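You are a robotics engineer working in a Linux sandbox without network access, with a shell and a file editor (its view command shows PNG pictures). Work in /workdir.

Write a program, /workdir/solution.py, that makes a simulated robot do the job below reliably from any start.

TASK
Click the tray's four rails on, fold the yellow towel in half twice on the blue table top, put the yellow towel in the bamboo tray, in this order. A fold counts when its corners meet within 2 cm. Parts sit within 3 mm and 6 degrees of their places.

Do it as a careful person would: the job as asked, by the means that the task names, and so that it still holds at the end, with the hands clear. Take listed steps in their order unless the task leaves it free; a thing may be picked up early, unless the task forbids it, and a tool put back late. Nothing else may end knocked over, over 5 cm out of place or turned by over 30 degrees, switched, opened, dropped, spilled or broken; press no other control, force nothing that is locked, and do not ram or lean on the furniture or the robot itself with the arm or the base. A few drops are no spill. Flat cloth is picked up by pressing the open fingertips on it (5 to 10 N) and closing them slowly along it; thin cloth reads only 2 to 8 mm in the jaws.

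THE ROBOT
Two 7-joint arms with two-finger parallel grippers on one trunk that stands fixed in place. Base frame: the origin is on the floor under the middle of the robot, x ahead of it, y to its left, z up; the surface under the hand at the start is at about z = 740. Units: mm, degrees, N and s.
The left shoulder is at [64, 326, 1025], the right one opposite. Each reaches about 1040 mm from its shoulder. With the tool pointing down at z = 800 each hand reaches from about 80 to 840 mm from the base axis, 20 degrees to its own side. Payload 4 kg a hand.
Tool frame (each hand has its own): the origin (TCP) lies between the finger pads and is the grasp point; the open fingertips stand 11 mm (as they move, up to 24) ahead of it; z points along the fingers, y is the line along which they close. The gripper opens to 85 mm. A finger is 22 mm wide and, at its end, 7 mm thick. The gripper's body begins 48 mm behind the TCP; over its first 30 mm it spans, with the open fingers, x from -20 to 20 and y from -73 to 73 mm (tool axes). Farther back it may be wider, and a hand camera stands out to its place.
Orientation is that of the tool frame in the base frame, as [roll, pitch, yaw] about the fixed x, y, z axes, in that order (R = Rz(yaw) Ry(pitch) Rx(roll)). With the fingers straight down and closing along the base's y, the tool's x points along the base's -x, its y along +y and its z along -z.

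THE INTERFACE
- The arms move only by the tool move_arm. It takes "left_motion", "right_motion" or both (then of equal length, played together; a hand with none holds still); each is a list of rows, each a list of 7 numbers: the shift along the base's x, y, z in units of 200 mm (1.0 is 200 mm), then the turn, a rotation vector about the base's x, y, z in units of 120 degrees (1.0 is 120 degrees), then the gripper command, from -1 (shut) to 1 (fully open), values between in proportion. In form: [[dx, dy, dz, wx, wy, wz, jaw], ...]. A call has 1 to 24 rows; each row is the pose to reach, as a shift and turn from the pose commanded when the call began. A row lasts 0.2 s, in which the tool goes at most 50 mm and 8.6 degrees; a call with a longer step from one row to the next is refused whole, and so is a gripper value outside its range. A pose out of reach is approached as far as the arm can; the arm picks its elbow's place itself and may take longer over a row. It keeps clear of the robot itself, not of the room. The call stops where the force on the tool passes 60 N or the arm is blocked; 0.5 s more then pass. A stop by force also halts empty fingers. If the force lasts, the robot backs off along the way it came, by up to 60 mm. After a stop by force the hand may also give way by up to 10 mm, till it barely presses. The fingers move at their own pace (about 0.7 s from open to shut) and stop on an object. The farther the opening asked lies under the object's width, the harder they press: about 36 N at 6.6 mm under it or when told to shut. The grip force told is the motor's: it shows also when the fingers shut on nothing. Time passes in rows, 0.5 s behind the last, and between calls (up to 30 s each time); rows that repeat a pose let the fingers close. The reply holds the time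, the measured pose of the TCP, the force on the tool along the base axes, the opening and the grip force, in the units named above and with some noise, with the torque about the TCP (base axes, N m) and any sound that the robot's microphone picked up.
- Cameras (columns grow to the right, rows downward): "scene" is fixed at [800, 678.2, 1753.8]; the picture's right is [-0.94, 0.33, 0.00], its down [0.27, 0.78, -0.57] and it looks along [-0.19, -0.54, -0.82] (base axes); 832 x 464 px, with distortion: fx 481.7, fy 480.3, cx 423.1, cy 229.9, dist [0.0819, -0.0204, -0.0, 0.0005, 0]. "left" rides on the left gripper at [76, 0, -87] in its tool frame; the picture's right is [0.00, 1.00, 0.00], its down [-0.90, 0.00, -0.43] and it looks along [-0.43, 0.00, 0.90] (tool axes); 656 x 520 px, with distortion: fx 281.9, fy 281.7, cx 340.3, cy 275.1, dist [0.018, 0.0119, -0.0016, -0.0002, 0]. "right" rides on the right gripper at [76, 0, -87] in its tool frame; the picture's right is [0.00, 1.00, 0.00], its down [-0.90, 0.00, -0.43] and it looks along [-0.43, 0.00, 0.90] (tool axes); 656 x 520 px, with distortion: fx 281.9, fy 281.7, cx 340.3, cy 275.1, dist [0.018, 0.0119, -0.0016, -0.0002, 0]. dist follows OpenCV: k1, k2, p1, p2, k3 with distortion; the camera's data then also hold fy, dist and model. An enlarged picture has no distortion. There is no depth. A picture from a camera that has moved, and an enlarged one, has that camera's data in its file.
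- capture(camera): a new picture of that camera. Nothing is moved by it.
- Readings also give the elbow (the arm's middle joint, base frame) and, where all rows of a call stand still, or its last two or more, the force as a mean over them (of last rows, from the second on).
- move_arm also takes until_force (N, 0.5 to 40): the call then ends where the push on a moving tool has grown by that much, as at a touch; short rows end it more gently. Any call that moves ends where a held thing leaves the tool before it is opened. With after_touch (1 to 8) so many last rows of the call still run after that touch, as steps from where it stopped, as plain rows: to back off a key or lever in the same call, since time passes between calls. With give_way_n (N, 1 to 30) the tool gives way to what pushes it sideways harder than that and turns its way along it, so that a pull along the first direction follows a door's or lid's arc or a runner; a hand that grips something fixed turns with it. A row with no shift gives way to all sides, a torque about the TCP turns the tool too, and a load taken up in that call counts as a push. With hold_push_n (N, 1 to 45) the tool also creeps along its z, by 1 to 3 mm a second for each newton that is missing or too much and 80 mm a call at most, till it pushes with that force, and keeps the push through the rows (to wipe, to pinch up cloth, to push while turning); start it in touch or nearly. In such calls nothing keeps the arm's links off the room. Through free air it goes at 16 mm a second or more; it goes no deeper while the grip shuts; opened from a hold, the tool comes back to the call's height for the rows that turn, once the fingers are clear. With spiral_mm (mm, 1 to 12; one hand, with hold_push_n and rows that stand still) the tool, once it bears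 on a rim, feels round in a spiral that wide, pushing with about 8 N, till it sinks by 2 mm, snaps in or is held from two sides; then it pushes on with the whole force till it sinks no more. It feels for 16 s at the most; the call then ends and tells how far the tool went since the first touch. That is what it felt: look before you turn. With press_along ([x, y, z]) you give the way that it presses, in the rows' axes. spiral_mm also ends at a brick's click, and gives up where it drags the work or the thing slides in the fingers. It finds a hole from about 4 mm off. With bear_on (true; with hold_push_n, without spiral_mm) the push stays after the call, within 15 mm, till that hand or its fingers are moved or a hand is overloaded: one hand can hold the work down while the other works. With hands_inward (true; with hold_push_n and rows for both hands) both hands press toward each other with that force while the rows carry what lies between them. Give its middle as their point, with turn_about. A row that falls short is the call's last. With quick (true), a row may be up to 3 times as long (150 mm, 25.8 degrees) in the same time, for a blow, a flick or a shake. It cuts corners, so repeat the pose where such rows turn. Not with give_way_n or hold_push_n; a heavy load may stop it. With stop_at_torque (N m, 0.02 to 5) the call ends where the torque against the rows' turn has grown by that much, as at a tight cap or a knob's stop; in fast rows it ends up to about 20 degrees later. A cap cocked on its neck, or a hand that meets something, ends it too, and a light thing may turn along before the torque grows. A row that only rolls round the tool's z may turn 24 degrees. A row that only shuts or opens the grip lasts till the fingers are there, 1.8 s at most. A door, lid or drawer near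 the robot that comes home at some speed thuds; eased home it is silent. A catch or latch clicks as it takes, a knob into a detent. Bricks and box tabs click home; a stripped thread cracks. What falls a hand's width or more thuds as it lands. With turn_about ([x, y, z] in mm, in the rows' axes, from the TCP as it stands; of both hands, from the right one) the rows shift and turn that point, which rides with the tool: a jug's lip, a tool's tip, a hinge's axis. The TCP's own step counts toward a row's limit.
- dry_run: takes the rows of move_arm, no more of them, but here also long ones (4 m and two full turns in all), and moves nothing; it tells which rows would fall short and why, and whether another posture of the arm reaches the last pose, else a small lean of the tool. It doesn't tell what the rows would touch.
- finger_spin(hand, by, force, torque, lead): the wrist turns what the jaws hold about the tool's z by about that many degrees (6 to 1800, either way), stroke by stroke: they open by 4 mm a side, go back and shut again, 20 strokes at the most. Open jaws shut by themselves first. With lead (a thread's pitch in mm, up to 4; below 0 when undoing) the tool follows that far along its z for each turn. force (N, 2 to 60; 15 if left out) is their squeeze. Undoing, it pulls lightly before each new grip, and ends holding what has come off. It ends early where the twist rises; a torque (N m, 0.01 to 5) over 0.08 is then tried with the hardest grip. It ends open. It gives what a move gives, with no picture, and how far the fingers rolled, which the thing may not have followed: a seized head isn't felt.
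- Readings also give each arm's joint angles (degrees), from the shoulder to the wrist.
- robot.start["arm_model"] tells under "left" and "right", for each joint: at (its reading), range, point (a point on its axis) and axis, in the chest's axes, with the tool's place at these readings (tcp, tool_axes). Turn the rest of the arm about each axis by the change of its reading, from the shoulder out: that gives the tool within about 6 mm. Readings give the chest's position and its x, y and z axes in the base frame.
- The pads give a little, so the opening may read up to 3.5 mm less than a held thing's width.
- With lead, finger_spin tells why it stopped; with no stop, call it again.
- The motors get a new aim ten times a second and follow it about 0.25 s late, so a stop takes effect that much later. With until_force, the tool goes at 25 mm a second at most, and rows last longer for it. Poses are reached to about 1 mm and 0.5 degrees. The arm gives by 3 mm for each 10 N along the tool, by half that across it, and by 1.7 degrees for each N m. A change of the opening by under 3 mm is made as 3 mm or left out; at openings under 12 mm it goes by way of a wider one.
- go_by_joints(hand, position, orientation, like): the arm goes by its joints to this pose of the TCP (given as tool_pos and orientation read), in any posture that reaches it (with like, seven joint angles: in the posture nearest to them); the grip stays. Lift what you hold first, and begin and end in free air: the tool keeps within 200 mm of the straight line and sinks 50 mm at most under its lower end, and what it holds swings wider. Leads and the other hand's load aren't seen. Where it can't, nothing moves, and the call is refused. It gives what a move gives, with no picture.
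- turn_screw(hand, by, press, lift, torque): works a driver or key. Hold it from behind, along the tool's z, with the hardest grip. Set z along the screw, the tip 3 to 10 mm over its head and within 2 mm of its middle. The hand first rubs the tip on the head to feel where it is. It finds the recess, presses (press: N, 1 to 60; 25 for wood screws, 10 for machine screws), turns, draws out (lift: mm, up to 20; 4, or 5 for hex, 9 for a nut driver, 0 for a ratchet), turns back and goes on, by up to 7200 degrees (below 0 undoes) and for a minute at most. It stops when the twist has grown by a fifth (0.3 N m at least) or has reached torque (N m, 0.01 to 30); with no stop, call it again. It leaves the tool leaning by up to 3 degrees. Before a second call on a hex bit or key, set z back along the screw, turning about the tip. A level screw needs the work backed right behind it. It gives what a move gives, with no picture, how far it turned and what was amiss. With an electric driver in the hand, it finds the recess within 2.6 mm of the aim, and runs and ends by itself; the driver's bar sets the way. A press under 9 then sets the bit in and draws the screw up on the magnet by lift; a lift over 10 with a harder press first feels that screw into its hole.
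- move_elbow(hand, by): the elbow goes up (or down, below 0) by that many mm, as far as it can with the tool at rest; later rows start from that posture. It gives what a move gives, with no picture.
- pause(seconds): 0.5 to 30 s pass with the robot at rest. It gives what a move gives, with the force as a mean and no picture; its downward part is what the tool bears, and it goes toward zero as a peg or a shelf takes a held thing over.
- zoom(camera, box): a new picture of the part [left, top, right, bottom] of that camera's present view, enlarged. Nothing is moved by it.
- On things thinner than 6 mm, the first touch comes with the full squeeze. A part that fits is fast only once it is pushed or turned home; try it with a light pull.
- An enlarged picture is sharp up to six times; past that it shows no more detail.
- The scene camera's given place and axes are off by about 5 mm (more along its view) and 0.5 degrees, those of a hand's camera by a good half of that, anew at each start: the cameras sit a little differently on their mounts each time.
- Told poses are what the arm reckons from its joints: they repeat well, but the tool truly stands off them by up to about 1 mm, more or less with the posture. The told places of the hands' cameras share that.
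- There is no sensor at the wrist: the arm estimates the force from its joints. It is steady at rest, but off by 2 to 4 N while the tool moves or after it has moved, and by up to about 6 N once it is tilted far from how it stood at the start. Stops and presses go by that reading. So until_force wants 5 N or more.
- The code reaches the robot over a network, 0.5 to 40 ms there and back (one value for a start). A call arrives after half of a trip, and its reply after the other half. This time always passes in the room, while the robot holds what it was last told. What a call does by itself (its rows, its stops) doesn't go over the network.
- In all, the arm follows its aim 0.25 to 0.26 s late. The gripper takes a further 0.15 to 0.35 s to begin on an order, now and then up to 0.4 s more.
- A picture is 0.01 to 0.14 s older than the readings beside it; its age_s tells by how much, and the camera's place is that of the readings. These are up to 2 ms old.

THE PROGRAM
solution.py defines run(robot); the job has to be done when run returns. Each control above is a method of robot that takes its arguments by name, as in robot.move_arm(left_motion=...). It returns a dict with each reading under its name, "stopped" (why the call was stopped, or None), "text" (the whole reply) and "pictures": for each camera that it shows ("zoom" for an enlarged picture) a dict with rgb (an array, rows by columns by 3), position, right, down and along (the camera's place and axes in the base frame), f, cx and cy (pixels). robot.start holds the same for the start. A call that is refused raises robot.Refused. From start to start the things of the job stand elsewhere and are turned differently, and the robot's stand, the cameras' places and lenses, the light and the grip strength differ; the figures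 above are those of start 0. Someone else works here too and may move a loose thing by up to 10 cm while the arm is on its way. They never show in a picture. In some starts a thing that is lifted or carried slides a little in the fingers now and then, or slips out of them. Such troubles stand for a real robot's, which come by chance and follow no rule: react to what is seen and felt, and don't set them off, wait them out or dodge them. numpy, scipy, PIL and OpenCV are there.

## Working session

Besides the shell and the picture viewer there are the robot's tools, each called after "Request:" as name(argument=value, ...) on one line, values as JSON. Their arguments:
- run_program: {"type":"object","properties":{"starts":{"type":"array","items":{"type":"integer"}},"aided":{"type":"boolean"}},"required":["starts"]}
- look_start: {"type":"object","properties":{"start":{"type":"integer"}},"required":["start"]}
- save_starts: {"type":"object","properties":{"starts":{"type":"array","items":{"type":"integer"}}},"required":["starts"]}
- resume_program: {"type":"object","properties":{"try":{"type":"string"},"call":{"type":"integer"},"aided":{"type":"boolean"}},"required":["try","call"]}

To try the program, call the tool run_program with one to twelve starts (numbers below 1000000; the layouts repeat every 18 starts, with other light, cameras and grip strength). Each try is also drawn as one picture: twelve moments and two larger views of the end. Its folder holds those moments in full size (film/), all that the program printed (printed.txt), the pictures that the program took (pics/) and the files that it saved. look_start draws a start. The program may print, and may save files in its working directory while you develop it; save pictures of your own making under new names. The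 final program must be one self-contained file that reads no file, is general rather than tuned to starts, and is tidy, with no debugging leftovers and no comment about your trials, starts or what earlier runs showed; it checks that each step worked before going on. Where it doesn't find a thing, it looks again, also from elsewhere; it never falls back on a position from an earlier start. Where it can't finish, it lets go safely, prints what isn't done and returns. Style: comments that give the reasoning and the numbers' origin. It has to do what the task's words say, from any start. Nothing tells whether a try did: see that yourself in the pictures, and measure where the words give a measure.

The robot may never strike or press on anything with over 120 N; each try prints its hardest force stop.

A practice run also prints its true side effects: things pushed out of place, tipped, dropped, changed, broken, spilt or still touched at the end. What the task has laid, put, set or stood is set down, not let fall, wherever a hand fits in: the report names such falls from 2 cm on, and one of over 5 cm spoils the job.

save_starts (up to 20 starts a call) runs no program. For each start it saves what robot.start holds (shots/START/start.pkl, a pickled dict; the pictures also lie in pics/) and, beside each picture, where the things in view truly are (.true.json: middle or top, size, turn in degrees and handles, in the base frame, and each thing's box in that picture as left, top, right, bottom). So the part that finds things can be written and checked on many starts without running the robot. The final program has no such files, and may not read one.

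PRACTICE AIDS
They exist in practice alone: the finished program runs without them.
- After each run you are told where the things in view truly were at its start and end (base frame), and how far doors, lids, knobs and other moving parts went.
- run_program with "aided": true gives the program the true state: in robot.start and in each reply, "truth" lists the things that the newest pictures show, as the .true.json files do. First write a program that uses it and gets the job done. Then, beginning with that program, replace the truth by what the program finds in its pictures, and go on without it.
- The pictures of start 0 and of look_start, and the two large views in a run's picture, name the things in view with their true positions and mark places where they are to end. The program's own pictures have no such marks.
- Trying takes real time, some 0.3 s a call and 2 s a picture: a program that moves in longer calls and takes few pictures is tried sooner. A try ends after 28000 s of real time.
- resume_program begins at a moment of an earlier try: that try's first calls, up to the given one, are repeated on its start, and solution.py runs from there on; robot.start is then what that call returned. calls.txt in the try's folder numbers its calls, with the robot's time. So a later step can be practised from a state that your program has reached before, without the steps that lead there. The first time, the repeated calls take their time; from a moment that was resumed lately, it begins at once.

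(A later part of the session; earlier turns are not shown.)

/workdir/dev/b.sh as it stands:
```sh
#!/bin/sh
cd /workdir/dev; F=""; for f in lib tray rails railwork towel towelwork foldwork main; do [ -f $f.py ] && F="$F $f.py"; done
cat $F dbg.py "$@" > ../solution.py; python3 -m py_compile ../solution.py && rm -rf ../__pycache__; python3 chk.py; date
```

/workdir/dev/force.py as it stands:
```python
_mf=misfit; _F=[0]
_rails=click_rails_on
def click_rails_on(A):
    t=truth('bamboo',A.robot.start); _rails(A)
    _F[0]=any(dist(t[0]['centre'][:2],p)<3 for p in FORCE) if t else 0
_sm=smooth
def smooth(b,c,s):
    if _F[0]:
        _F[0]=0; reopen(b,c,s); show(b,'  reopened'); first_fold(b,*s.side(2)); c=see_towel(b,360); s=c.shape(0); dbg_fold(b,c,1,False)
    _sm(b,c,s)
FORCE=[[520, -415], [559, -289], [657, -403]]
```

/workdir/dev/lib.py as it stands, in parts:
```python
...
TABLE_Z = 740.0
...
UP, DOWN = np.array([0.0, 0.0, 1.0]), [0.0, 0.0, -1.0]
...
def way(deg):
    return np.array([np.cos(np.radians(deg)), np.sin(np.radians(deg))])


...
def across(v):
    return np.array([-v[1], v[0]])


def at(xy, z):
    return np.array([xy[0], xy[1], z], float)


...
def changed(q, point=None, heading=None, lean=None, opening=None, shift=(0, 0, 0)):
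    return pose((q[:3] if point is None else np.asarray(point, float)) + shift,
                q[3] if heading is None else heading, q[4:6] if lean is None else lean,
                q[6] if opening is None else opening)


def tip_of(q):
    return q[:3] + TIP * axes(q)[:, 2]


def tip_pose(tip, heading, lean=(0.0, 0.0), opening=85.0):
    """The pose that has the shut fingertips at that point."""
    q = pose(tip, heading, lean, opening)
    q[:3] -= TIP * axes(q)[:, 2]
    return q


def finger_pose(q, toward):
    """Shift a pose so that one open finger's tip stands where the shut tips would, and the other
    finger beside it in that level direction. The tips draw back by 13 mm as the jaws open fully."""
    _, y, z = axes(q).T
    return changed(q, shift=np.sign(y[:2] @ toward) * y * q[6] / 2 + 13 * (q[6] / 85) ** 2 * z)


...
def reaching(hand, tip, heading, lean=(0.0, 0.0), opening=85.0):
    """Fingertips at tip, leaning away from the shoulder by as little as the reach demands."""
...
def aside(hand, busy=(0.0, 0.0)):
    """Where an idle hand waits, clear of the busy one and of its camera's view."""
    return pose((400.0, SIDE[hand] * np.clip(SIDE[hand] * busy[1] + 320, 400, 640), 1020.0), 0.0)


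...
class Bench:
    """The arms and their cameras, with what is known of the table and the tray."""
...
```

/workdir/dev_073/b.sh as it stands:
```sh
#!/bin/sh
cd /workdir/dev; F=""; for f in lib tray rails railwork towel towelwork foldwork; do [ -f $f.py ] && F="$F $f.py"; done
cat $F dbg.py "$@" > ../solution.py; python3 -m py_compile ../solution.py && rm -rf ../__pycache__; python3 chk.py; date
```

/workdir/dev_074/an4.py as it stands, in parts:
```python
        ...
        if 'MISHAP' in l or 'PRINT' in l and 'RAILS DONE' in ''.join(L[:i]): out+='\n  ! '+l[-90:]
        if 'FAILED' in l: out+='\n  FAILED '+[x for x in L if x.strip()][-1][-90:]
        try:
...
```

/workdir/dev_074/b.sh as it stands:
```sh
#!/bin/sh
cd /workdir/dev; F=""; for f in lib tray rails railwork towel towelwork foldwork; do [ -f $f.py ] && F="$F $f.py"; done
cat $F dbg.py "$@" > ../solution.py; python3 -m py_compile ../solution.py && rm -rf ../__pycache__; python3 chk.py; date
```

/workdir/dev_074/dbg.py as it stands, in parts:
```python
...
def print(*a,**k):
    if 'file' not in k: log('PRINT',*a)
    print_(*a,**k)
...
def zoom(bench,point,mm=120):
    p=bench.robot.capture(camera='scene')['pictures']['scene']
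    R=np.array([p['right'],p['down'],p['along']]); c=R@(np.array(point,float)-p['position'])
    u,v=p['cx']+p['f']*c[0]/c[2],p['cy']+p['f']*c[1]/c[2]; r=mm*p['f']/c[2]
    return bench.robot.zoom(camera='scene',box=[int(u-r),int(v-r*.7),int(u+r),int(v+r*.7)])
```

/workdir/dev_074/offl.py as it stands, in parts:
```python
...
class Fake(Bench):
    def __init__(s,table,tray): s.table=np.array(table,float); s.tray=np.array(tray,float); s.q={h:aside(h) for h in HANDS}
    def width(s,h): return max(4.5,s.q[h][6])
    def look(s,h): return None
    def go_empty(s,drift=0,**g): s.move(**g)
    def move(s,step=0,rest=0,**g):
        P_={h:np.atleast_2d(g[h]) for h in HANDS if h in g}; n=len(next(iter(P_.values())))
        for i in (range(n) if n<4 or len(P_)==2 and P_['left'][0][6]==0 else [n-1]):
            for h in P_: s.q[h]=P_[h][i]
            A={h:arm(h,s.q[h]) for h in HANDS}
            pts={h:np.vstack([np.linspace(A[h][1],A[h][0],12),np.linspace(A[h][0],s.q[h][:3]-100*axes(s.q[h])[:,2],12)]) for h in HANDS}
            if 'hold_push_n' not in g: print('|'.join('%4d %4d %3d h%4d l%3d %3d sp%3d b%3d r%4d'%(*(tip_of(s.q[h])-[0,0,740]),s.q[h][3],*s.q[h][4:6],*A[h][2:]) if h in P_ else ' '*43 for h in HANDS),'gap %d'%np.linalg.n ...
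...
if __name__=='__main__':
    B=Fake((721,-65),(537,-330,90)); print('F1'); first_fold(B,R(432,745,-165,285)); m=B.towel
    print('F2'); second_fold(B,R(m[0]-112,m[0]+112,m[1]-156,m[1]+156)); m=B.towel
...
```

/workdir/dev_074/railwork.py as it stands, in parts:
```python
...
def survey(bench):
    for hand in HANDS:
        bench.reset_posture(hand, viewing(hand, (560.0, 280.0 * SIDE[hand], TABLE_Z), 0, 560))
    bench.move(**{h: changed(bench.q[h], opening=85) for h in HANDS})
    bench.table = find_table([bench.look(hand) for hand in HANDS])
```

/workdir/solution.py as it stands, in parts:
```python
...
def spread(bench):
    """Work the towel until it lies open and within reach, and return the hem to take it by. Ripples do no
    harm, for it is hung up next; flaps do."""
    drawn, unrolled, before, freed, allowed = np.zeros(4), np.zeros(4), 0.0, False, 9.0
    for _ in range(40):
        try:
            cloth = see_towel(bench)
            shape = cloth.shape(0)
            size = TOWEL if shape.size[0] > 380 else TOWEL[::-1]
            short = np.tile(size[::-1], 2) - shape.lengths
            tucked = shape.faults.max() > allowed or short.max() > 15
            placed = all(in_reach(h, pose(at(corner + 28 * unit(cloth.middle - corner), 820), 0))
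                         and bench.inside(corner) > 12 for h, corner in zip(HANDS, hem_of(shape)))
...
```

```bash
cd /workdir/dev; cat > r2.py <<'E'
def run(robot):
    A=Bench(robot); survey(A)
    for x,y,hd in ((650,-30,0),(690,-40,4),(640,-20,-4)):
        along=way(hd); inward=across(along); Z=TABLE_Z+100
        L=reaching('left',at(np.array([x,y])-26*along+42*inward,Z+64),hd,2.5*inward,0)
        A.go_empty(left=changed(L,shift=60*UP),right=aside('right')); A.move(left=L)
        corner=np.array([x,y])-226*along
        def jaws(far,depth,opening,rise=0.):
            return finger_pose(tip_pose(at(corner+far*along+depth*inward,Z+7+rise),hd-180,58*inward,opening),inward)
        e=(tip_of(A.q['left'])[:2]-corner)@along
        A.move(right=[jaws(e-90,-35,70,150),jaws(e-90,-22,70)])
        for d in (58,45):
            try:
                A.move(right=jaws(e-d,-22,70)); A.move(right=jaws(e-d,42,70),step=8)
                print(d,np.round(A.q['right']-jaws(e-d,42,70)),np.round(A.q['left']-L),A.reply['right_ft_force'],A.reply['left_ft_force'])
                if d==58: zoom(A,A.q['right'][:3],200)
                A.move(right=jaws(e-d,-22,70))
            except Mishap as m: print(d,m)
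        A.move(right=[jaws(e-90,-35,70),jaws(e-90,-35,70,150)])
E
./b.sh hooks.py r2.py
sed -i "s/B=Fake((721,-65),(537,-330,90)); print('F1'); first_fold(B,R(432,745,-165,285))/B=Fake((721,-65),(537,-330,90)); print('F1'); first_fold(B,*hem_of(R(432,745,-165,285)))/; s/P\['H'\]/SLANT/g; s/return max(4.5,s.q\[h\]\[6\])/return max(2.3,s.q[h][6])/" offl.py; python3 offl.py | tail -50
```

```text
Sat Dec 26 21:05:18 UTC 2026
F2
 657   -4  71 h   0 l  0   2 sp696 b 79 r  30| 400 -400 256 h   0 l  0   0 sp459 b 68 r  12 gap 459
 657   -4   1 h   0 l  0   2 sp688 b 71 r  30|                                            gap 460
 649   22  73 h   0 l  0   2 sp677 b 74 r  29|                                            gap 477
                                           | 559  -28 182 h-180 l  0  58 sp501 b 65 r-136 gap 173
                                           | 559  -15  32 h-180 l  0  58 sp502 b 59 r-118 gap 192
                                           | 591  -15  32 h-180 l  0  58 sp533 b 61 r-124 gap 179
                                           | 591   48  32 h-180 l  0  58 sp540 b 58 r-126 gap 137
                                           | 500   27  25 h-180 l  0  58 sp449 b 56 r-108 gap 206
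                                           | 500   10   7 h-180 l  0  58 sp451 b 57 r-105 gap 224
 664   31  36 h   0 l  0  -4 sp662 b 65 r  22| 500   31  38 h-180 l  0  52 sp448 b 50 r-115 gap 201
 701   88 122 h  19 l  1  -3 sp688 b 78 r  37| 547   33 126 h-160 l-14  40 sp584 b 67 r-151 gap 189
 730  122 214 h  39 l  5  -3 sp709 b 87 r  55| 603   19 221 h-141 l-19  26 sp708 b 99 r-160 gap 182
 748  131 307 h  55 l 15  -5 sp708 b 84 r  70| 655   -2 317 h-124 l -1  24 sp710 b 94 r-144 gap 205
 757  125 307 h  65 l 16  -5 sp707 b 82 r  80| 688  -22 317 h-115 l  6  20 sp703 b 86 r-133 gap 208
 757  125 307 h  65 l 16  -5 sp707 b 82 r  80| 688  -22 317 h-115 l  6  20 sp703 b 86 r-133 gap 208
 721  142 279 h  65 l  9  -2 sp704 b 88 r  80| 652   -5 289 h-115 l  0  18 sp708 b 93 r-136 gap 198
 603  197 252 h  65 l  1   0 sp622 b 79 r  78| 534   49 262 h-115 l-15  11 sp703 b102 r-146 gap 176
 496  247 117 h  65 l  1   0 sp462 b 47 r  74| 427   99 127 h-115 l-15   7 sp615 b 74 r-149 gap 168
 532  230 115 h  65 l  1   0 sp497 b 50 r  75| 463   82 125 h-115 l-15   7 sp632 b 77 r-147 gap 168
 598  205  83 h  65 l  2  -1 sp546 b 50 r  76| 533   53  90 h-115 l-29  15 sp702 b 98 r-138 gap 188
 617  196  35 h  65 l  4  -1 sp548 b 44 r  76| 553   43  38 h-115 l-36  30 sp709 b 98 r-128 gap 219
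 645  183  10 h  65 l  4  -2 sp573 b 44 r  77| 577   32  14 h-115 l-32  38 sp703 b 93 r-119 gap 231
 665  174   8 h  65 l  4  -2 sp594 b 47 r  77| 568   35  21 h-115 l-32  38 sp694 b 91 r-118 gap 219
 665  174  38 h  65 l  4  -2 sp598 b 51 r  77| 593    5  21 h-115 l-31  39 sp703 b 94 r-117 gap 254
 665  174  88 h  65 l  4  -2 sp607 b 57 r  78| 593    5  71 h-115 l-32  38 sp711 b100 r-123 gap 252
ST
[[689.10666837 191.61212671]
 [547.72265359 257.54057555]
 [453.05616296  54.52763125]
 [594.44017774 -11.40081758]]
 556  224  67 h  65 l  3  -1 sp493 b 41 r  74| 483   68  67 h  65 l  3  -1 sp579 b 55 r  16 gap 169
 556  224  -2 h  65 l  3  -1 sp482 b 32 r  74| 483   68  -2 h  65 l  3  -1 sp569 b 46 r  16 gap 170
 578  214  25 h  65 l -9   4 sp591 b 64 r  79| 505   58  25 h  65 l -9   4 sp617 b 63 r  34 gap 169
 593  206  86 h  72 l -8   2 sp607 b 70 r  85| 541   42  86 h  72 l -8   2 sp647 b 74 r  40 gap 172
 593  204 150 h  80 l -6   1 sp615 b 76 r  92| 564   34 150 h  80 l -6   1 sp674 b 84 r  47 gap 171
 583  205 215 h  86 l -5   0 sp621 b 82 r  98| 572   34 215 h  86 l -5   0 sp697 b 94 r  52 gap 171
 571  209 215 h  90 l -4   0 sp604 b 78 r 102| 571   37 215 h  90 l -4   0 sp695 b 93 r  55 gap 172
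 571  209 215 h  90 l -4   0 sp604 b 78 r 102| 571   37 215 h  90 l -4   0 sp695 b 93 r  55 gap 172
 704 -204 225 h  90 l 23 -19 sp702 b 59 r 129| 704 -376 225 h  90 l  0   0 sp697 b 91 r  94 gap 217
 699 -204 165 h  90 l 19 -16 sp704 b 59 r 129| 699 -376 165 h  90 l  0   0 sp671 b 80 r  94 gap 211
 655 -204 140 h  90 l 13 -12 sp711 b 69 r 131| 655 -376 140 h  90 l  0   0 sp622 b 69 r  94 gap 199
 609 -204 123 h  90 l  7  -9 sp708 b 73 r 133| 609 -376 123 h  90 l -2   0 sp586 b 65 r  95 gap 194
 579 -204  92 h  90 l  3  -8 sp702 b 72 r 133| 579 -376  92 h  90 l -4   0 sp562 b 61 r  95 gap 191
 559 -204  55 h  90 l -1  -7 sp708 b 76 r 132| 559 -376  55 h  90 l -8   0 sp555 b 59 r  94 gap 188
 544 -204  28 h  90 l -5  -7 sp709 b 77 r 131| 544 -376  28 h  90 l-12   0 sp556 b 60 r  94 gap 188
 509 -204  20 h  90 l -8  -4 sp706 b 79 r 133| 508 -376  20 h  90 l-12   0 sp520 b 54 r  94 gap 182
 485 -204  19 h  90 l -8  -4 sp691 b 74 r 134| 485 -376  21 h  90 l-12   0 sp497 b 51 r  94 gap 181
 485 -204  49 h  90 l -8  -4 sp694 b 77 r 134| 485 -376  51 h  90 l-12   0 sp502 b 55 r  94 gap 181
 485 -204  99 h  90 l -8  -4 sp702 b 84 r 135| 485 -376 101 h  90 l-12   0 sp513 b 63 r  95 gap 181
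```

Request:
run_program(starts=[144], aided=true)

```text
start 144: the program ran to its end; ended at 92 s after 54 calls; force stops 0; side effects: none; picture: runs/075_start144/film.png
truly, at the start (base frame, mm): bamboo tray middle [610.0, -247.0, 758.0], turned 133.0 degrees; long tray rail middle [459.0, 405.0, 747.0], turned 127.0 degrees; long tray rail middle [460.0, 184.0, 747.0], turned -9.0 degrees; short tray rail middle [704.0, 421.0, 747.0], turned 152.0 degrees; short tray rail middle [584.0, 247.0, 747.0], turned -49.0 degrees; yellow towel middle [619.0, 59.0, 760.0], its own corners [[558.0, 159.0, 741.0], [555.0, 16.0, 741.0], [733.0, -3.0, 741.0], [678.0, 187.0, 741.0]], 22% lying open; bamboo tray top [610.0, -247.0, 748.0], turned -47.0 degrees; cutlery divider middle [475.0, 610.0, 795.0], turned -90.0 degrees; cutlery divider middle [511.0, 610.0, 795.0], turned -90.0 degrees; divider packing middle [493.0, 610.0, 752.0], turned -90.0 degrees; cutlery holder middle [608.0, 610.0, 784.0], turned -90.0 degrees
truly, at the end (base frame, mm): bamboo tray middle [610.0, -247.0, 758.0], turned 133.0 degrees; long tray rail middle [459.0, 405.0, 747.0], turned 127.0 degrees; long tray rail middle [460.0, 184.0, 747.0], turned -9.0 degrees; short tray rail middle [704.0, 421.0, 747.0], turned 152.0 degrees; short tray rail middle [584.0, 247.0, 747.0], turned -49.0 degrees; yellow towel middle [619.0, 59.0, 760.0], its own corners [[558.0, 159.0, 741.0], [555.0, 16.0, 741.0], [733.0, -3.0, 741.0], [678.0, 187.0, 741.0]], 22% lying open; blue table top top [670.0, 35.0, 740.0], turned 90.0 degrees; bamboo tray top [610.0, -247.0, 748.0], turned -47.0 degrees
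58 [ 0.  0. -0. -0. -0.  0.  0.] [ 0. -0.  1. -0. -0. -0.  0.] [0.2, -0.2, 2.0] [0.2, -0.3, 0.6]
45 [-0.  0. -0.  0. -0. -0.  0.] [ 0. -0.  1. -0. -0. -0.  0.] [-1.6, -1.6, -0.3] [-0.5, -0.3, -0.4]
58 [-0.  0.  0. -0.  0.  0.  0.] [-0. -1. -1. -0.  0. -0.  0.] [2.0, 0.3, -0.1] [-0.5, -0.8, 2.0]
45 [-0.  0.  0. -0.  0. -0.  0.] [-0. -1. -1. -0.  0. -0.  0.] [-0.2, -0.3, 0.9] [-0.1, -0.1, 0.3]
58 [ 0.  0. -0.  0.  0. -0.  0.] [-0.  0. -0. -0. -0. -0.  0.] [0.3, 0.2, 0.5] [-0.8, 0.5, 1.0]
45 [-1. -0.  0.  0.  0.  0.  0.] [-0. -0. -1. -0. -0. -0.  0.] [0.3, 0.2, -2.3] [-0.6, 1.4, 1.2]
```

```bash
cd /workdir/dev; sed -i 's/the held edge.s heading in the second fold: at 90 the right wrist meets its stop/the held edge'"'"'s heading in the second fold, at which the leaning right hand stays in reach/' foldwork.py; sed -i "s/        if 'FAILED' in l: out/        if 'reopen' in l and '>' in l: out+='\\\\n  REOPEN'\n        if 'FAILED' in l: out/" an4.py; ./b.sh hooks.py force.py; sed -i 's/for _ in range(40):/for _ in range(22):/' ../solution.py; grep -c "range(22)" ../solution.py
```

```text
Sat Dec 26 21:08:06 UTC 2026
1
```

Request:
run_program(starts=[162,163,164,165,166,167,168,169,170,172,173,174], aided=true)

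```text
start 162: the program ran to its end; ended at 663 s after 498 calls; force stops 0; side effects: none; picture: runs/076_start162/film.png
truly, at the start (base frame, mm): bamboo tray middle [610.0, -247.0, 758.0], turned 133.0 degrees; long tray rail middle [459.0, 405.0, 747.0], turned 127.0 degrees; long tray rail middle [460.0, 184.0, 747.0], turned -9.0 degrees; short tray rail middle [704.0, 421.0, 747.0], turned 152.0 degrees; short tray rail middle [584.0, 247.0, 747.0], turned -49.0 degrees; yellow towel middle [619.0, 59.0, 760.0], its own corners [[558.0, 159.0, 741.0], [555.0, 16.0, 741.0], [733.0, -3.0, 741.0], [678.0, 187.0, 741.0]], 22% lying open; bamboo tray top [610.0, -247.0, 748.0], turned -47.0 degrees
truly, at the end (base frame, mm): bamboo tray middle [600.0, -336.0, 758.0], turned 93.0 degrees; long tray rail middle [595.0, -231.0, 779.0], turned 93.0 degrees; long tray rail middle [605.0, -442.0, 779.0], turned 93.0 degrees; short tray rail middle [457.0, -343.0, 779.0], turned -87.0 degrees; short tray rail middle [743.0, -329.0, 779.0], turned -87.0 degrees; yellow towel middle [546.0, 33.0, 742.0], its own corners [[387.0, 257.0, 741.0], [394.0, -197.0, 741.0], [700.0, -132.0, 741.0], [702.0, 258.0, 741.0]], 96% lying open; blue table top top [670.0, 35.0, 740.0], turned 90.0 degrees; bamboo tray top [600.0, -336.0, 748.0], turned -87.0 degrees; cutlery holder middle [608.0, 610.0, 784.0], turned -90.0 degrees; cutlery divider middle [511.0, 610.0, 795.0], turned -90.0 degrees; cutlery divider middle [475.0, 610.0, 795.0], turned -90.0 degrees; divider packing middle [493.0, 610.0, 752.0], turned -90.0 degrees
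Stopped, because the towel would not lie flat. Not done: fold the towel twice; put the towel in the tray

start 163: the program ran to its end; ended at 695 s after 507 calls; force stops 0; side effects: none; picture: runs/076_start163/film.png
truly, at the start (base frame, mm): bamboo tray middle [571.0, -422.0, 758.0], turned -16.0 degrees; long tray rail middle [525.0, 433.0, 747.0], turned -75.0 degrees; long tray rail middle [463.0, 143.0, 747.0], turned 92.0 degrees; short tray rail middle [420.0, 289.0, 747.0], turned 59.0 degrees; short tray rail middle [595.0, 272.0, 747.0], turned 4.0 degrees; yellow towel middle [569.0, 9.0, 760.0], its own corners [[508.0, 109.0, 741.0], [505.0, -34.0, 741.0], [683.0, -53.0, 741.0], [629.0, 137.0, 741.0]], 22% lying open; blue table top top [621.0, -15.0, 740.0], turned 90.0 degrees; bamboo tray top [571.0, -422.0, 748.0], turned 164.0 degrees; cutlery divider middle [461.0, 560.0, 795.0], turned -90.0 degrees; cutlery divider middle [425.0, 560.0, 795.0], turned -90.0 degrees; cutlery holder middle [558.0, 560.0, 784.0], turned -90.0 degrees; divider packing middle [443.0, 560.0, 752.0], turned -90.0 degrees
truly, at the end (base frame, mm): bamboo tray middle [450.0, -296.0, 758.0], turned -1.0 degrees; long tray rail middle [344.0, -294.0, 779.0], turned 179.0 degrees; long tray rail middle [556.0, -298.0, 779.0], turned 179.0 degrees; short tray rail middle [447.0, -439.0, 779.0], turned -1.0 degrees; short tray rail middle [453.0, -153.0, 779.0], turned -1.0 degrees; yellow towel middle [450.0, -297.0, 753.0], its own corners [[500.0, -411.0, 753.0], [512.0, -414.0, 751.0], [519.0, -407.0, 751.0], [528.0, -399.0, 752.0]], 26% lying open; blue table top top [621.0, -15.0, 740.0], turned 90.0 degrees; bamboo tray top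 [450.0, -296.0, 748.0], turned 179.0 degrees; cutlery divider middle [425.0, 560.0, 795.0], turned -90.0 degrees; cutlery divider middle [461.0, 560.0, 795.0], turned -90.0 degrees; drain bung middle [363.0, 560.0, 751.0], turned -90.0 degrees; divider packing middle [443.0, 560.0, 752.0], turned -90.0 degrees; cutlery holder middle [558.0, 560.0, 784.0], turned -90.0 degrees
The rails are on, and the folded towel lies in the tray.

start 164: the program ran to its end; ended at 603 s after 457 calls; force stops 0; side effects: none; picture: runs/076_start164/film.png
truly, at the start (base frame, mm): bamboo tray middle [658.0, -403.0, 758.0], turned -31.0 degrees; long tray rail middle [519.0, 318.0, 747.0], turned 91.0 degrees; long tray rail middle [629.0, 225.0, 753.0], turned -116.0 degrees; short tray rail middle [720.0, 97.0, 747.0], turned -152.0 degrees; short tray rail middle [451.0, -65.0, 747.0], turned -96.0 degrees; yellow towel middle [657.0, -98.0, 760.0], its own corners [[625.0, 14.0, 741.0], [577.0, -127.0, 749.0], [754.0, -172.0, 742.0], [769.0, -8.0, 751.0]], 21% lying open; bamboo tray top [658.0, -403.0, 748.0], turned 149.0 degrees; cutlery divider middle [511.0, 460.0, 795.0], turned -90.0 degrees; cutlery divider middle [475.0, 460.0, 795.0], turned -90.0 degrees; cutlery holder middle [608.0, 460.0, 784.0], turned -90.0 degrees; divider packing middle [493.0, 460.0, 752.0], turned -90.0 degrees; drain bung middle [413.0, 460.0, 751.0], turned -90.0 degrees; glass prong middle [497.0, 545.0, 801.0], turned -90.0 degrees; glass prong middle [541.0, 545.0, 801.0], turned -90.0 degrees; glass prong middle [585.0, 545.0, 801.0], turned -90.0 degrees; glass prong middle [629.0, 545.0, 801.0], turned -90.0 degrees
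truly, at the end (base frame, mm): bamboo tray middle [484.0, -291.0, 758.0], turned -1.0 degrees; long tray rail middle [590.0, -294.0, 779.0], turned 179.0 degrees; long tray rail middle [378.0, -289.0, 779.0], turned -1.0 degrees; short tray rail middle [481.0, -434.0, 779.0], turned -1.0 degrees; short tray rail middle [488.0, -148.0, 779.0], turned -1.0 degrees; yellow towel middle [491.0, -293.0, 752.0], its own corners [[555.0, -404.0, 755.0], [568.0, -397.0, 757.0], [569.0, -401.0, 750.0], [546.0, -388.0, 750.0]], 24% lying open; blue table top top [671.0, -115.0, 740.0], turned 90.0 degrees; bamboo tray top [484.0, -291.0, 748.0], turned 179.0 degrees; cutlery divider middle [475.0, 460.0, 795.0], turned -90.0 degrees; cutlery divider middle [511.0, 460.0, 795.0], turned -90.0 degrees; drain bung middle [413.0, 460.0, 751.0], turned -90.0 degrees; glass prong middle [497.0, 545.0, 801.0], turned -90.0 degrees; divider packing middle [493.0, 460.0, 752.0], turned -90.0 degrees; glass prong middle [541.0, 545.0, 801.0], turned -90.0 degrees; glass prong middle [585.0, 545.0, 801.0], turned -90.0 degrees; cutlery holder middle [608.0, 460.0, 784.0], turned -90.0 degrees
Trying again, because a corner of the towel is not where it should be
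The rails are on, and the folded towel lies in the tray.

start 165: the program ran to its end; ended at 1086 s after 821 calls; force stops 0; side effects: none; picture: runs/076_start165/film.png
truly, at the start (base frame, mm): bamboo tray middle [583.0, -395.0, 758.0], turned -64.0 degrees; long tray rail middle [475.0, 307.0, 747.0], turned 85.0 degrees; long tray rail middle [472.0, 237.0, 747.0], turned 95.0 degrees; short tray rail middle [566.0, 83.0, 747.0], turned 173.0 degrees; short tray rail middle [612.0, 166.0, 747.0], turned -168.0 degrees; yellow towel middle [569.0, -91.0, 760.0], its own corners [[508.0, 9.0, 741.0], [505.0, -134.0, 741.0], [683.0, -153.0, 741.0], [629.0, 37.0, 741.0]], 22% lying open; blue table top top [621.0, -115.0, 740.0], turned 90.0 degrees; bamboo tray top [583.0, -395.0, 748.0], turned 116.0 degrees
truly, at the end (base frame, mm): bamboo tray middle [584.0, -395.0, 758.0], turned -64.0 degrees; long tray rail middle [537.0, -300.0, 779.0], turned 116.0 degrees; long tray rail middle [631.0, -490.0, 779.0], turned 116.0 degrees; short tray rail middle [712.0, -332.0, 779.0], turned -64.0 degrees; short tray rail middle [456.0, -458.0, 779.0], turned -64.0 degrees; yellow towel middle [559.0, 108.0, 744.0], its own corners [[509.0, 32.0, 743.0], [350.0, -19.0, 744.0], [390.0, 226.0, 741.0], [714.0, 242.0, 762.0]], 62% lying open; blue table top top [621.0, -115.0, 740.0], turned 90.0 degrees; cutlery holder middle [558.0, 460.0, 784.0], turned -90.0 degrees; cutlery divider middle [461.0, 460.0, 795.0], turned -90.0 degrees; glass prong middle [579.0, 545.0, 801.0], turned -90.0 degrees; glass prong middle [535.0, 545.0, 801.0], turned -90.0 degrees; cutlery divider middle [425.0, 460.0, 795.0], turned -90.0 degrees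; divider packing middle [443.0, 460.0, 752.0], turned -90.0 degrees; glass prong middle [491.0, 545.0, 801.0], turned -90.0 degrees; prong packing middle [513.0, 545.0, 753.0], turned -90.0 degrees; glass prong middle [447.0, 545.0, 801.0], turned -90.0 degrees
Trying again, because the jaws missed the rail
Stopped, because the towel would not lie flat. Not done: fold the towel twice; put the towel in the tray

start 166: the program ran to its end; ended at 1340 s after 1067 calls; force stops 0; side effects: none; picture: runs/076_start166/film.png
truly, at the start (base frame, mm): bamboo tray middle [512.0, -312.0, 758.0], turned 3.0 degrees; long tray rail middle [482.0, 395.0, 747.0], turned 107.0 degrees; long tray rail middle [533.0, 244.0, 753.0], turned -112.0 degrees; short tray rail middle [371.0, 232.0, 747.0], turned 120.0 degrees; short tray rail middle [347.0, 37.0, 747.0], turned 144.0 degrees; yellow towel middle [583.0, -52.0, 760.0], its own corners [[569.0, 58.0, 741.0], [505.0, -73.0, 746.0], [659.0, -181.0, 741.0], [694.0, 24.0, 748.0]], 21% lying open; bamboo tray top [512.0, -312.0, 748.0], turned -177.0 degrees; cutlery holder middle [508.0, 510.0, 784.0], turned -90.0 degrees; cutlery divider middle [411.0, 510.0, 795.0], turned -90.0 degrees; cutlery divider middle [375.0, 510.0, 795.0], turned -90.0 degrees; divider packing middle [393.0, 510.0, 752.0], turned -90.0 degrees; glass prong middle [529.0, 595.0, 801.0], turned -90.0 degrees; glass prong middle [485.0, 595.0, 801.0], turned -90.0 degrees; glass prong middle [441.0, 595.0, 801.0], turned -90.0 degrees; drain bung middle [313.0, 510.0, 751.0], turned -90.0 degrees; prong packing middle [463.0, 595.0, 753.0], turned -90.0 degrees
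truly, at the end (base frame, mm): bamboo tray middle [517.0, -344.0, 758.0], turned 89.0 degrees; long tray rail middle [519.0, -238.0, 779.0], turned 88.0 degrees; long tray rail middle [514.0, -450.0, 779.0], turned -91.0 degrees; short tray rail middle [374.0, -340.0, 779.0], turned 89.0 degrees; short tray rail middle [660.0, -347.0, 779.0], turned 88.0 degrees; yellow towel middle [546.0, 93.0, 742.0], its own corners [[333.0, -49.0, 742.0], [493.0, 20.0, 741.0], [687.0, 264.0, 741.0], [388.0, 244.0, 741.0]], 74% lying open; blue table top top [571.0, -65.0, 740.0], turned 90.0 degrees; bamboo tray top [517.0, -344.0, 748.0], turned -91.0 degrees; cutlery holder middle [508.0, 510.0, 784.0], turned -90.0 degrees; glass prong middle [529.0, 595.0, 801.0], turned -90.0 degrees; cutlery divider middle [411.0, 510.0, 795.0], turned -90.0 degrees; glass prong middle [485.0, 595.0, 801.0], turned -90.0 degrees; cutlery divider middle [375.0, 510.0, 795.0], turned -90.0 degrees; divider packing middle [393.0, 510.0, 752.0], turned -90.0 degrees; glass prong middle [441.0, 595.0, 801.0], turned -90.0 degrees; prong packing middle [463.0, 595.0, 753.0], turned -90.0 degrees
Trying again, because the jaws missed the rail
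Trying again, because the fingers did not get the corner
Trying again, because a corner of the towel is not where it should be
Trying again, because stopped in row 8 (right hand): the arm was blocked (hand on the other arm)
Trying again, because a corner of the towel is not where it should be
Trying again, because stopped in row 7 (right hand): the arm was blocked (hand on the other arm)
Trying again, because a corner of the towel is not where it should be
Trying again, because stopped in row 3 (left hand): the arm was blocked (hand on something outside)
Stopped, because the towel would not lie flat. Not done: fold the towel twice; put the towel in the tray

start 167: the program ran to its end; ended at 1247 s after 956 calls; force stops 1, the hardest at 60 N; side effects: none; picture: runs/076_start167/film.png
truly, at the start (base frame, mm): bamboo tray middle [506.0, -350.0, 758.0], turned 103.0 degrees; long tray rail middle [622.0, 274.0, 747.0], turned 29.0 degrees; long tray rail middle [426.0, 283.0, 747.0], turned 95.0 degrees; short tray rail middle [355.0, 33.0, 747.0], turned 132.0 degrees; short tray rail middle [373.0, 180.0, 747.0], turned 45.0 degrees; yellow towel middle [532.0, -32.0, 758.0], its own corners [[454.0, 70.0, 741.0], [464.0, -67.0, 741.0], [639.0, -98.0, 744.0], [579.0, 85.0, 741.0]], 24% lying open; bamboo tray top [506.0, -350.0, 748.0], turned -77.0 degrees; cutlery holder middle [508.0, 510.0, 784.0], turned -90.0 degrees; cutlery divider middle [411.0, 510.0, 795.0], turned -90.0 degrees; cutlery divider middle [375.0, 510.0, 795.0], turned -90.0 degrees; divider packing middle [393.0, 510.0, 752.0], turned -90.0 degrees
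truly, at the end (base frame, mm): bamboo tray middle [508.0, -339.0, 758.0], turned 92.0 degrees; long tray rail middle [505.0, -233.0, 779.0], turned 92.0 degrees; short tray rail middle [651.0, -335.0, 779.0], turned -88.0 degrees; short tray rail middle [365.0, -343.0, 779.0], turned -88.0 degrees; yellow towel middle [536.0, 99.0, 744.0], its own corners [[336.0, -31.0, 741.0], [638.0, -94.0, 748.0], [509.0, 189.0, 741.0], [378.0, 275.0, 741.0]], 69% lying open; blue table top top [571.0, -65.0, 740.0], turned 90.0 degrees; cutlery holder middle [508.0, 510.0, 784.0], turned -90.0 degrees; glass prong middle [529.0, 595.0, 801.0], turned -90.0 degrees; cutlery divider middle [411.0, 510.0, 795.0], turned -90.0 degrees; glass prong middle [485.0, 595.0, 801.0], turned -90.0 degrees; cutlery divider middle [375.0, 510.0, 795.0], turned -90.0 degrees; divider packing middle [393.0, 510.0, 752.0], turned -90.0 degrees; glass prong middle [441.0, 595.0, 801.0], turned -90.0 degrees; prong packing middle [463.0, 595.0, 753.0], turned -90.0 degrees
Trying again, because the fingers did not get the corner
Trying again, because stopped in row 7 (right hand): the arm was blocked (hand on the other arm)
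Trying again, because a corner of the towel is not where it should be
Trying again, because stopped in row 13 (left hand): the force on the tool passed its limit at 60 N (the readings are from after the stop) (hand on the other arm)
Trying again, because a corner of the towel is not where it should be
Trying again, because stopped in row 7 (right hand): the arm was blocked (hand on the other arm)
Trying again, because a corner of the towel is not where it should be
Trying again, because stopped in row 3 (left hand): the arm was blocked (hand on something outside)
Stopped, because the towel would not lie flat. Not done: fold the towel twice; put the towel in the tray

start 168: the program ran to its end; ended at 944 s after 709 calls; force stops 0; side effects: none; picture: runs/076_start168/film.png
truly, at the start (base frame, mm): bamboo tray middle [626.0, -293.0, 758.0], turned -28.0 degrees; long tray rail middle [453.0, 408.0, 753.0], turned -92.0 degrees; long tray rail middle [520.0, 298.0, 753.0], turned -101.0 degrees; short tray rail middle [525.0, 214.0, 747.0], turned 7.0 degrees; short tray rail middle [437.0, 31.0, 747.0], turned -98.0 degrees; yellow towel middle [569.0, 9.0, 760.0], its own corners [[508.0, 109.0, 741.0], [505.0, -34.0, 741.0], [683.0, -53.0, 741.0], [629.0, 137.0, 741.0]], 22% lying open; blue table top top [621.0, -15.0, 740.0], turned 90.0 degrees; bamboo tray top [626.0, -293.0, 748.0], turned 152.0 degrees; cutlery divider middle [461.0, 560.0, 795.0], turned -90.0 degrees; cutlery holder middle [558.0, 560.0, 784.0], turned -90.0 degrees; cutlery divider middle [425.0, 560.0, 795.0], turned -90.0 degrees; divider packing middle [443.0, 560.0, 752.0], turned -90.0 degrees; drain bung middle [363.0, 560.0, 751.0], turned -90.0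 degrees; glass prong middle [535.0, 645.0, 801.0], turned -90.0 degrees; glass prong middle [579.0, 645.0, 801.0], turned -90.0 degrees; glass prong middle [491.0, 645.0, 801.0], turned -90.0 degrees
truly, at the end (base frame, mm): bamboo tray middle [455.0, -289.0, 758.0], turned -1.0 degrees; long tray rail middle [349.0, -287.0, 779.0], turned 179.0 degrees; long tray rail middle [561.0, -291.0, 779.0], turned 179.0 degrees; short tray rail middle [452.0, -432.0, 779.0], turned -1.0 degrees; short tray rail middle [458.0, -146.0, 779.0], turned -1.0 degrees; yellow towel middle [461.0, -281.0, 754.0], its own corners [[507.0, -398.0, 749.0], [529.0, -395.0, 752.0], [547.0, -385.0, 752.0], [552.0, -366.0, 768.0]], 26% lying open; blue table top top [621.0, -15.0, 740.0], turned 90.0 degrees; bamboo tray top [455.0, -289.0, 748.0], turned 179.0 degrees; cutlery divider middle [425.0, 560.0, 795.0], turned -90.0 degrees; cutlery divider middle [461.0, 560.0, 795.0], turned -90.0 degrees; drain bung middle [363.0, 560.0, 751.0], turned -90.0 degrees; divider packing middle [443.0, 560.0, 752.0], turned -90.0 degrees; cutlery holder middle [558.0, 560.0, 784.0], turned -90.0 degrees; glass prong middle [447.0, 645.0, 801.0], turned -90.0 degrees; glass prong middle [491.0, 645.0, 801.0], turned -90.0 degrees; glass prong middle [535.0, 645.0, 801.0], turned -90.0 degrees
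The rails are on, and the folded towel lies in the tray.

start 169: the program ran to its end; ended at 1007 s after 780 calls; force stops 0; side effects: none; picture: runs/076_start169/film.png
truly, at the start (base frame, mm): bamboo tray middle [660.0, -311.0, 758.0], turned 83.0 degrees; long tray rail middle [577.0, 399.0, 747.0], turned 109.0 degrees; long tray rail middle [623.0, 313.0, 753.0], turned -92.0 degrees; short tray rail middle [718.0, 141.0, 747.0], turned -23.0 degrees; short tray rail middle [431.0, 84.0, 747.0], turned -107.0 degrees; yellow towel middle [619.0, -41.0, 760.0], its own corners [[558.0, 59.0, 741.0], [555.0, -84.0, 741.0], [733.0, -103.0, 741.0], [679.0, 87.0, 741.0]], 22% lying open; bamboo tray top [660.0, -311.0, 748.0], turned -97.0 degrees
truly, at the end (base frame, mm): bamboo tray middle [592.0, -343.0, 758.0], turned 91.0 degrees; long tray rail middle [590.0, -237.0, 779.0], turned 91.0 degrees; long tray rail middle [593.0, -449.0, 779.0], turned 91.0 degrees; short tray rail middle [449.0, -345.0, 779.0], turned 91.0 degrees; short tray rail middle [735.0, -342.0, 779.0], turned 91.0 degrees; yellow towel middle [503.0, 52.0, 743.0], its own corners [[572.0, 243.0, 744.0], [589.0, -181.0, 742.0], [368.0, -160.0, 741.0], [427.0, 282.0, 761.0]], 67% lying open; blue table top top [670.0, -65.0, 740.0], turned 90.0 degrees; cutlery divider middle [511.0, 510.0, 795.0], turned -90.0 degrees; cutlery divider middle [475.0, 510.0, 795.0], turned -90.0 degrees; cutlery holder middle [608.0, 510.0, 784.0], turned -90.0 degrees; divider packing middle [493.0, 510.0, 752.0], turned -90.0 degrees; drain bung middle [413.0, 510.0, 751.0], turned -90.0 degrees
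Trying again, because the jaws missed the rail
Stopped, because the towel would not lie flat. Not done: fold the towel twice; put the towel in the tray

start 170: the program ran to its end; ended at 1294 s after 997 calls; force stops 0; side effects: none; picture: runs/076_start170/film.png
truly, at the start (base frame, mm): bamboo tray middle [572.0, -396.0, 758.0], turned -126.0 degrees; long tray rail middle [524.0, 323.0, 753.0], turned -92.0 degrees; long tray rail middle [477.0, 240.0, 753.0], turned -66.0 degrees; short tray rail middle [619.0, 120.0, 747.0], turned 33.0 degrees; short tray rail middle [432.0, 80.0, 747.0], turned -118.0 degrees; yellow towel middle [569.0, -91.0, 760.0], its own corners [[508.0, 9.0, 741.0], [505.0, -134.0, 741.0], [683.0, -153.0, 741.0], [629.0, 37.0, 741.0]], 22% lying open; blue table top top [621.0, -115.0, 740.0], turned 90.0 degrees; bamboo tray top [572.0, -396.0, 748.0], turned 54.0 degrees; cutlery divider middle [425.0, 460.0, 795.0], turned -90.0 degrees; cutlery divider middle [461.0, 460.0, 795.0], turned -90.0 degrees
truly, at the end (base frame, mm): bamboo tray middle [574.0, -354.0, 758.0], turned -93.0 degrees; long tray rail middle [569.0, -460.0, 779.0], turned -93.0 degrees; long tray rail middle [580.0, -248.0, 779.0], turned -93.0 degrees; short tray rail middle [432.0, -346.0, 779.0], turned 87.0 degrees; short tray rail middle [717.0, -361.0, 779.0], turned 87.0 degrees; yellow towel middle [524.0, 50.0, 742.0], its own corners [[396.0, 288.0, 741.0], [398.0, -152.0, 741.0], [640.0, -196.0, 741.0], [705.0, 254.0, 741.0]], 92% lying open; blue table top top [621.0, -115.0, 740.0], turned 90.0 degrees; cutlery holder middle [558.0, 460.0, 784.0], turned -90.0 degrees; cutlery divider middle [461.0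, 460.0, 795.0], turned -90.0 degrees; cutlery divider middle [425.0, 460.0, 795.0], turned -90.0 degrees; divider packing middle [443.0, 460.0, 752.0], turned -90.0 degrees; drain bung middle [363.0, 460.0, 751.0], turned -90.0 degrees
Trying again, because the towel does not lie down smoothly
Trying again, because a corner of the towel is not where it should be
Trying again, because a corner of the towel is not where it should be
Trying again, because a corner of the towel is not where it should be
Stopped, because the towel would not lie flat. Not done: fold the towel twice; put the towel in the tray

start 172: the program ran to its end; ended at 546 s after 401 calls; force stops 0; side effects: none; picture: runs/076_start172/film.png
truly, at the start (base frame, mm): bamboo tray middle [428.0, -419.0, 758.0], turned 112.0 degrees; long tray rail middle [351.0, 402.0, 747.0], turned 72.0 degrees; long tray rail middle [606.0, 278.0, 747.0], turned -16.0 degrees; short tray rail middle [321.0, 299.0, 753.0], turned 19.0 degrees; short tray rail middle [368.0, 159.0, 747.0], turned -171.0 degrees; yellow towel middle [517.0, 4.0, 760.0], its own corners [[454.0, 113.0, 741.0], [449.0, -36.0, 741.0], [605.0, -86.0, 741.0], [612.0, 114.0, 741.0]], 23% lying open; blue table top top [521.0, -15.0, 740.0], turned 90.0 degrees; bamboo tray top [428.0, -419.0, 748.0], turned -68.0 degrees; cutlery holder middle [458.0, 560.0, 784.0], turned -90.0 degrees; cutlery divider middle [361.0, 560.0, 795.0], turned -90.0 degrees; cutlery divider middle [325.0, 560.0, 795.0], turned -90.0 degrees; divider packing middle [343.0, 560.0, 752.0], turned -90.0 degrees; glass prong middle [479.0, 645.0, 801.0], turned -90.0 degrees
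truly, at the end (base frame, mm): bamboo tray middle [449.0, -295.0, 758.0], turned 178.0 degrees; long tray rail middle [344.0, -291.0, 779.0], turned 178.0 degrees; long tray rail middle [555.0, -298.0, 779.0], turned 178.0 degrees; short tray rail middle [445.0, -438.0, 779.0], turned -2.0 degrees; short tray rail middle [454.0, -152.0, 779.0], turned -2.0 degrees; yellow towel middle [453.0, -290.0, 753.0], its own corners [[503.0, -406.0, 760.0], [517.0, -406.0, 755.0], [536.0, -395.0, 751.0], [528.0, -391.0, 749.0]], 26% lying open; blue table top top [521.0, -15.0, 740.0], turned 90.0 degrees; bamboo tray top [449.0, -295.0, 748.0], turned -2.0 degrees; cutlery divider middle [361.0, 560.0, 795.0], turned -90.0 degrees; cutlery divider middle [325.0, 560.0, 795.0], turned -90.0 degrees; cutlery holder middle [458.0, 560.0, 784.0], turned -90.0 degrees; divider packing middle [343.0, 560.0, 752.0], turned -90.0 degrees; glass prong middle [391.0, 645.0, 801.0], turned -90.0 degrees; glass prong middle [435.0, 645.0, 801.0], turned -90.0 degrees; glass prong middle [347.0, 645.0, 801.0], turned -90.0 degrees; drain bung middle [263.0, 560.0, 751.0], turned -90.0 degrees
Trying again, because the jaws missed the rail
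The rails are on, and the folded towel lies in the tray.

start 173: the program ran to its end; ended at 834 s after 629 calls; force stops 0; side effects: none; picture: runs/076_start173/film.png
truly, at the start (base frame, mm): bamboo tray middle [520.0, -415.0, 758.0], turned -2.0 degrees; long tray rail middle [541.0, 249.0, 747.0], turned -80.0 degrees; long tray rail middle [360.0, 151.0, 747.0], turned 20.0 degrees; short tray rail middle [346.0, -116.0, 747.0], turned 114.0 degrees; short tray rail middle [521.0, 133.0, 747.0], turned -135.0 degrees; yellow towel middle [561.0, -128.0, 758.0], its own corners [[501.0, -35.0, 741.0], [494.0, -181.0, 744.0], [658.0, -221.0, 742.0], [645.0, -12.0, 746.0]], 22% lying open; blue table top top [571.0, -165.0, 740.0], turned 90.0 degrees; bamboo tray top [520.0, -415.0, 748.0], turned 178.0 degrees
truly, at the end (base frame, mm): bamboo tray middle [521.0, -415.0, 758.0], turned -2.0 degrees; long tray rail middle [415.0, -411.0, 779.0], turned -2.0 degrees; long tray rail middle [627.0, -419.0, 779.0], turned -2.0 degrees; short tray rail middle [515.0, -558.0, 779.0], turned -2.0 degrees; short tray rail middle [526.0, -272.0, 779.0], turned -2.0 degrees; yellow towel middle [590.0, 32.0, 743.0], its own corners [[409.0, 207.0, 748.0], [643.0, -156.0, 747.0], [710.0, -201.0, 741.0], [712.0, 246.0, 741.0]], 65% lying open; blue table top top [571.0, -165.0, 740.0], turned 90.0 degrees; bamboo tray top [521.0, -415.0, 748.0], turned 178.0 degrees; cutlery holder middle [508.0, 410.0, 784.0], turned -90.0 degrees; cutlery divider middle [375.0, 410.0, 795.0], turned -90.0 degrees; divider packing middle [393.0, 410.0, 752.0], turned -90.0 degrees; drain bung middle [313.0, 410.0, 751.0], turned -90.0 degrees
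Trying again, because a corner of the towel is not where it should be
Stopped, because the towel would not lie flat. Not done: fold the towel twice; put the towel in the tray

start 174: the program ran to its end; ended at 750 s after 554 calls; force stops 0; side effects: none; picture: runs/076_start174/film.png
truly, at the start (base frame, mm): bamboo tray middle [557.0, -400.0, 758.0], turned 103.0 degrees; long tray rail middle [626.0, 284.0, 753.0], turned -67.0 degrees; long tray rail middle [563.0, 366.0, 747.0], turned 90.0 degrees; short tray rail middle [606.0, 68.0, 747.0], turned -179.0 degrees; short tray rail middle [468.0, 121.0, 747.0], turned -110.0 degrees; yellow towel middle [626.0, -103.0, 759.0], its own corners [[580.0, 7.0, 741.0], [550.0, -141.0, 741.0], [728.0, -201.0, 741.0], [721.0, -2.0, 741.0]], 22% lying open; blue table top top [620.0, -115.0, 740.0], turned 90.0 degrees; bamboo tray top [557.0, -400.0, 748.0], turned -77.0 degrees; cutlery divider middle [425.0, 460.0, 795.0], turned -90.0 degrees; cutlery divider middle [461.0, 460.0, 795.0], turned -90.0 degrees; divider packing middle [443.0, 460.0, 752.0], turned -90.0 degrees; cutlery holder middle [558.0, 460.0, 784.0], turned -90.0 degrees; drain bung middle [363.0, 460.0, 751.0], turned -90.0 degrees
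truly, at the end (base frame, mm): bamboo tray middle [449.0, -292.0, 758.0], turned 178.0 degrees; long tray rail middle [343.0, -289.0, 779.0], turned -2.0 degrees; long tray rail middle [554.0, -295.0, 779.0], turned 178.0 degrees; short tray rail middle [453.0, -149.0, 779.0], turned -2.0 degrees; short tray rail middle [444.0, -435.0, 779.0], turned -2.0 degrees; yellow towel middle [457.0, -283.0, 753.0], its own corners [[524.0, -394.0, 757.0], [538.0, -369.0, 756.0], [536.0, -397.0, 751.0], [535.0, -395.0, 749.0]], 26% lying open; blue table top top [620.0, -115.0, 740.0], turned 90.0 degrees; bamboo tray top [449.0, -292.0, 748.0], turned -2.0 degrees; cutlery divider middle [425.0, 460.0, 795.0], turned -90.0 degrees; cutlery divider middle [461.0, 460.0, 795.0], turned -90.0 degrees; drain bung middle [363.0, 460.0, 751.0], turned -90.0 degrees; divider packing middle [443.0, 460.0, 752.0], turned -90.0 degrees; cutlery holder middle [558.0, 460.0, 784.0], turned -90.0 degrees
Trying again, because a corner of the towel is not where it should be
Trying again, because a corner of the towel is not where it should be
The rails are on, and the folded towel lies in the tray.
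```

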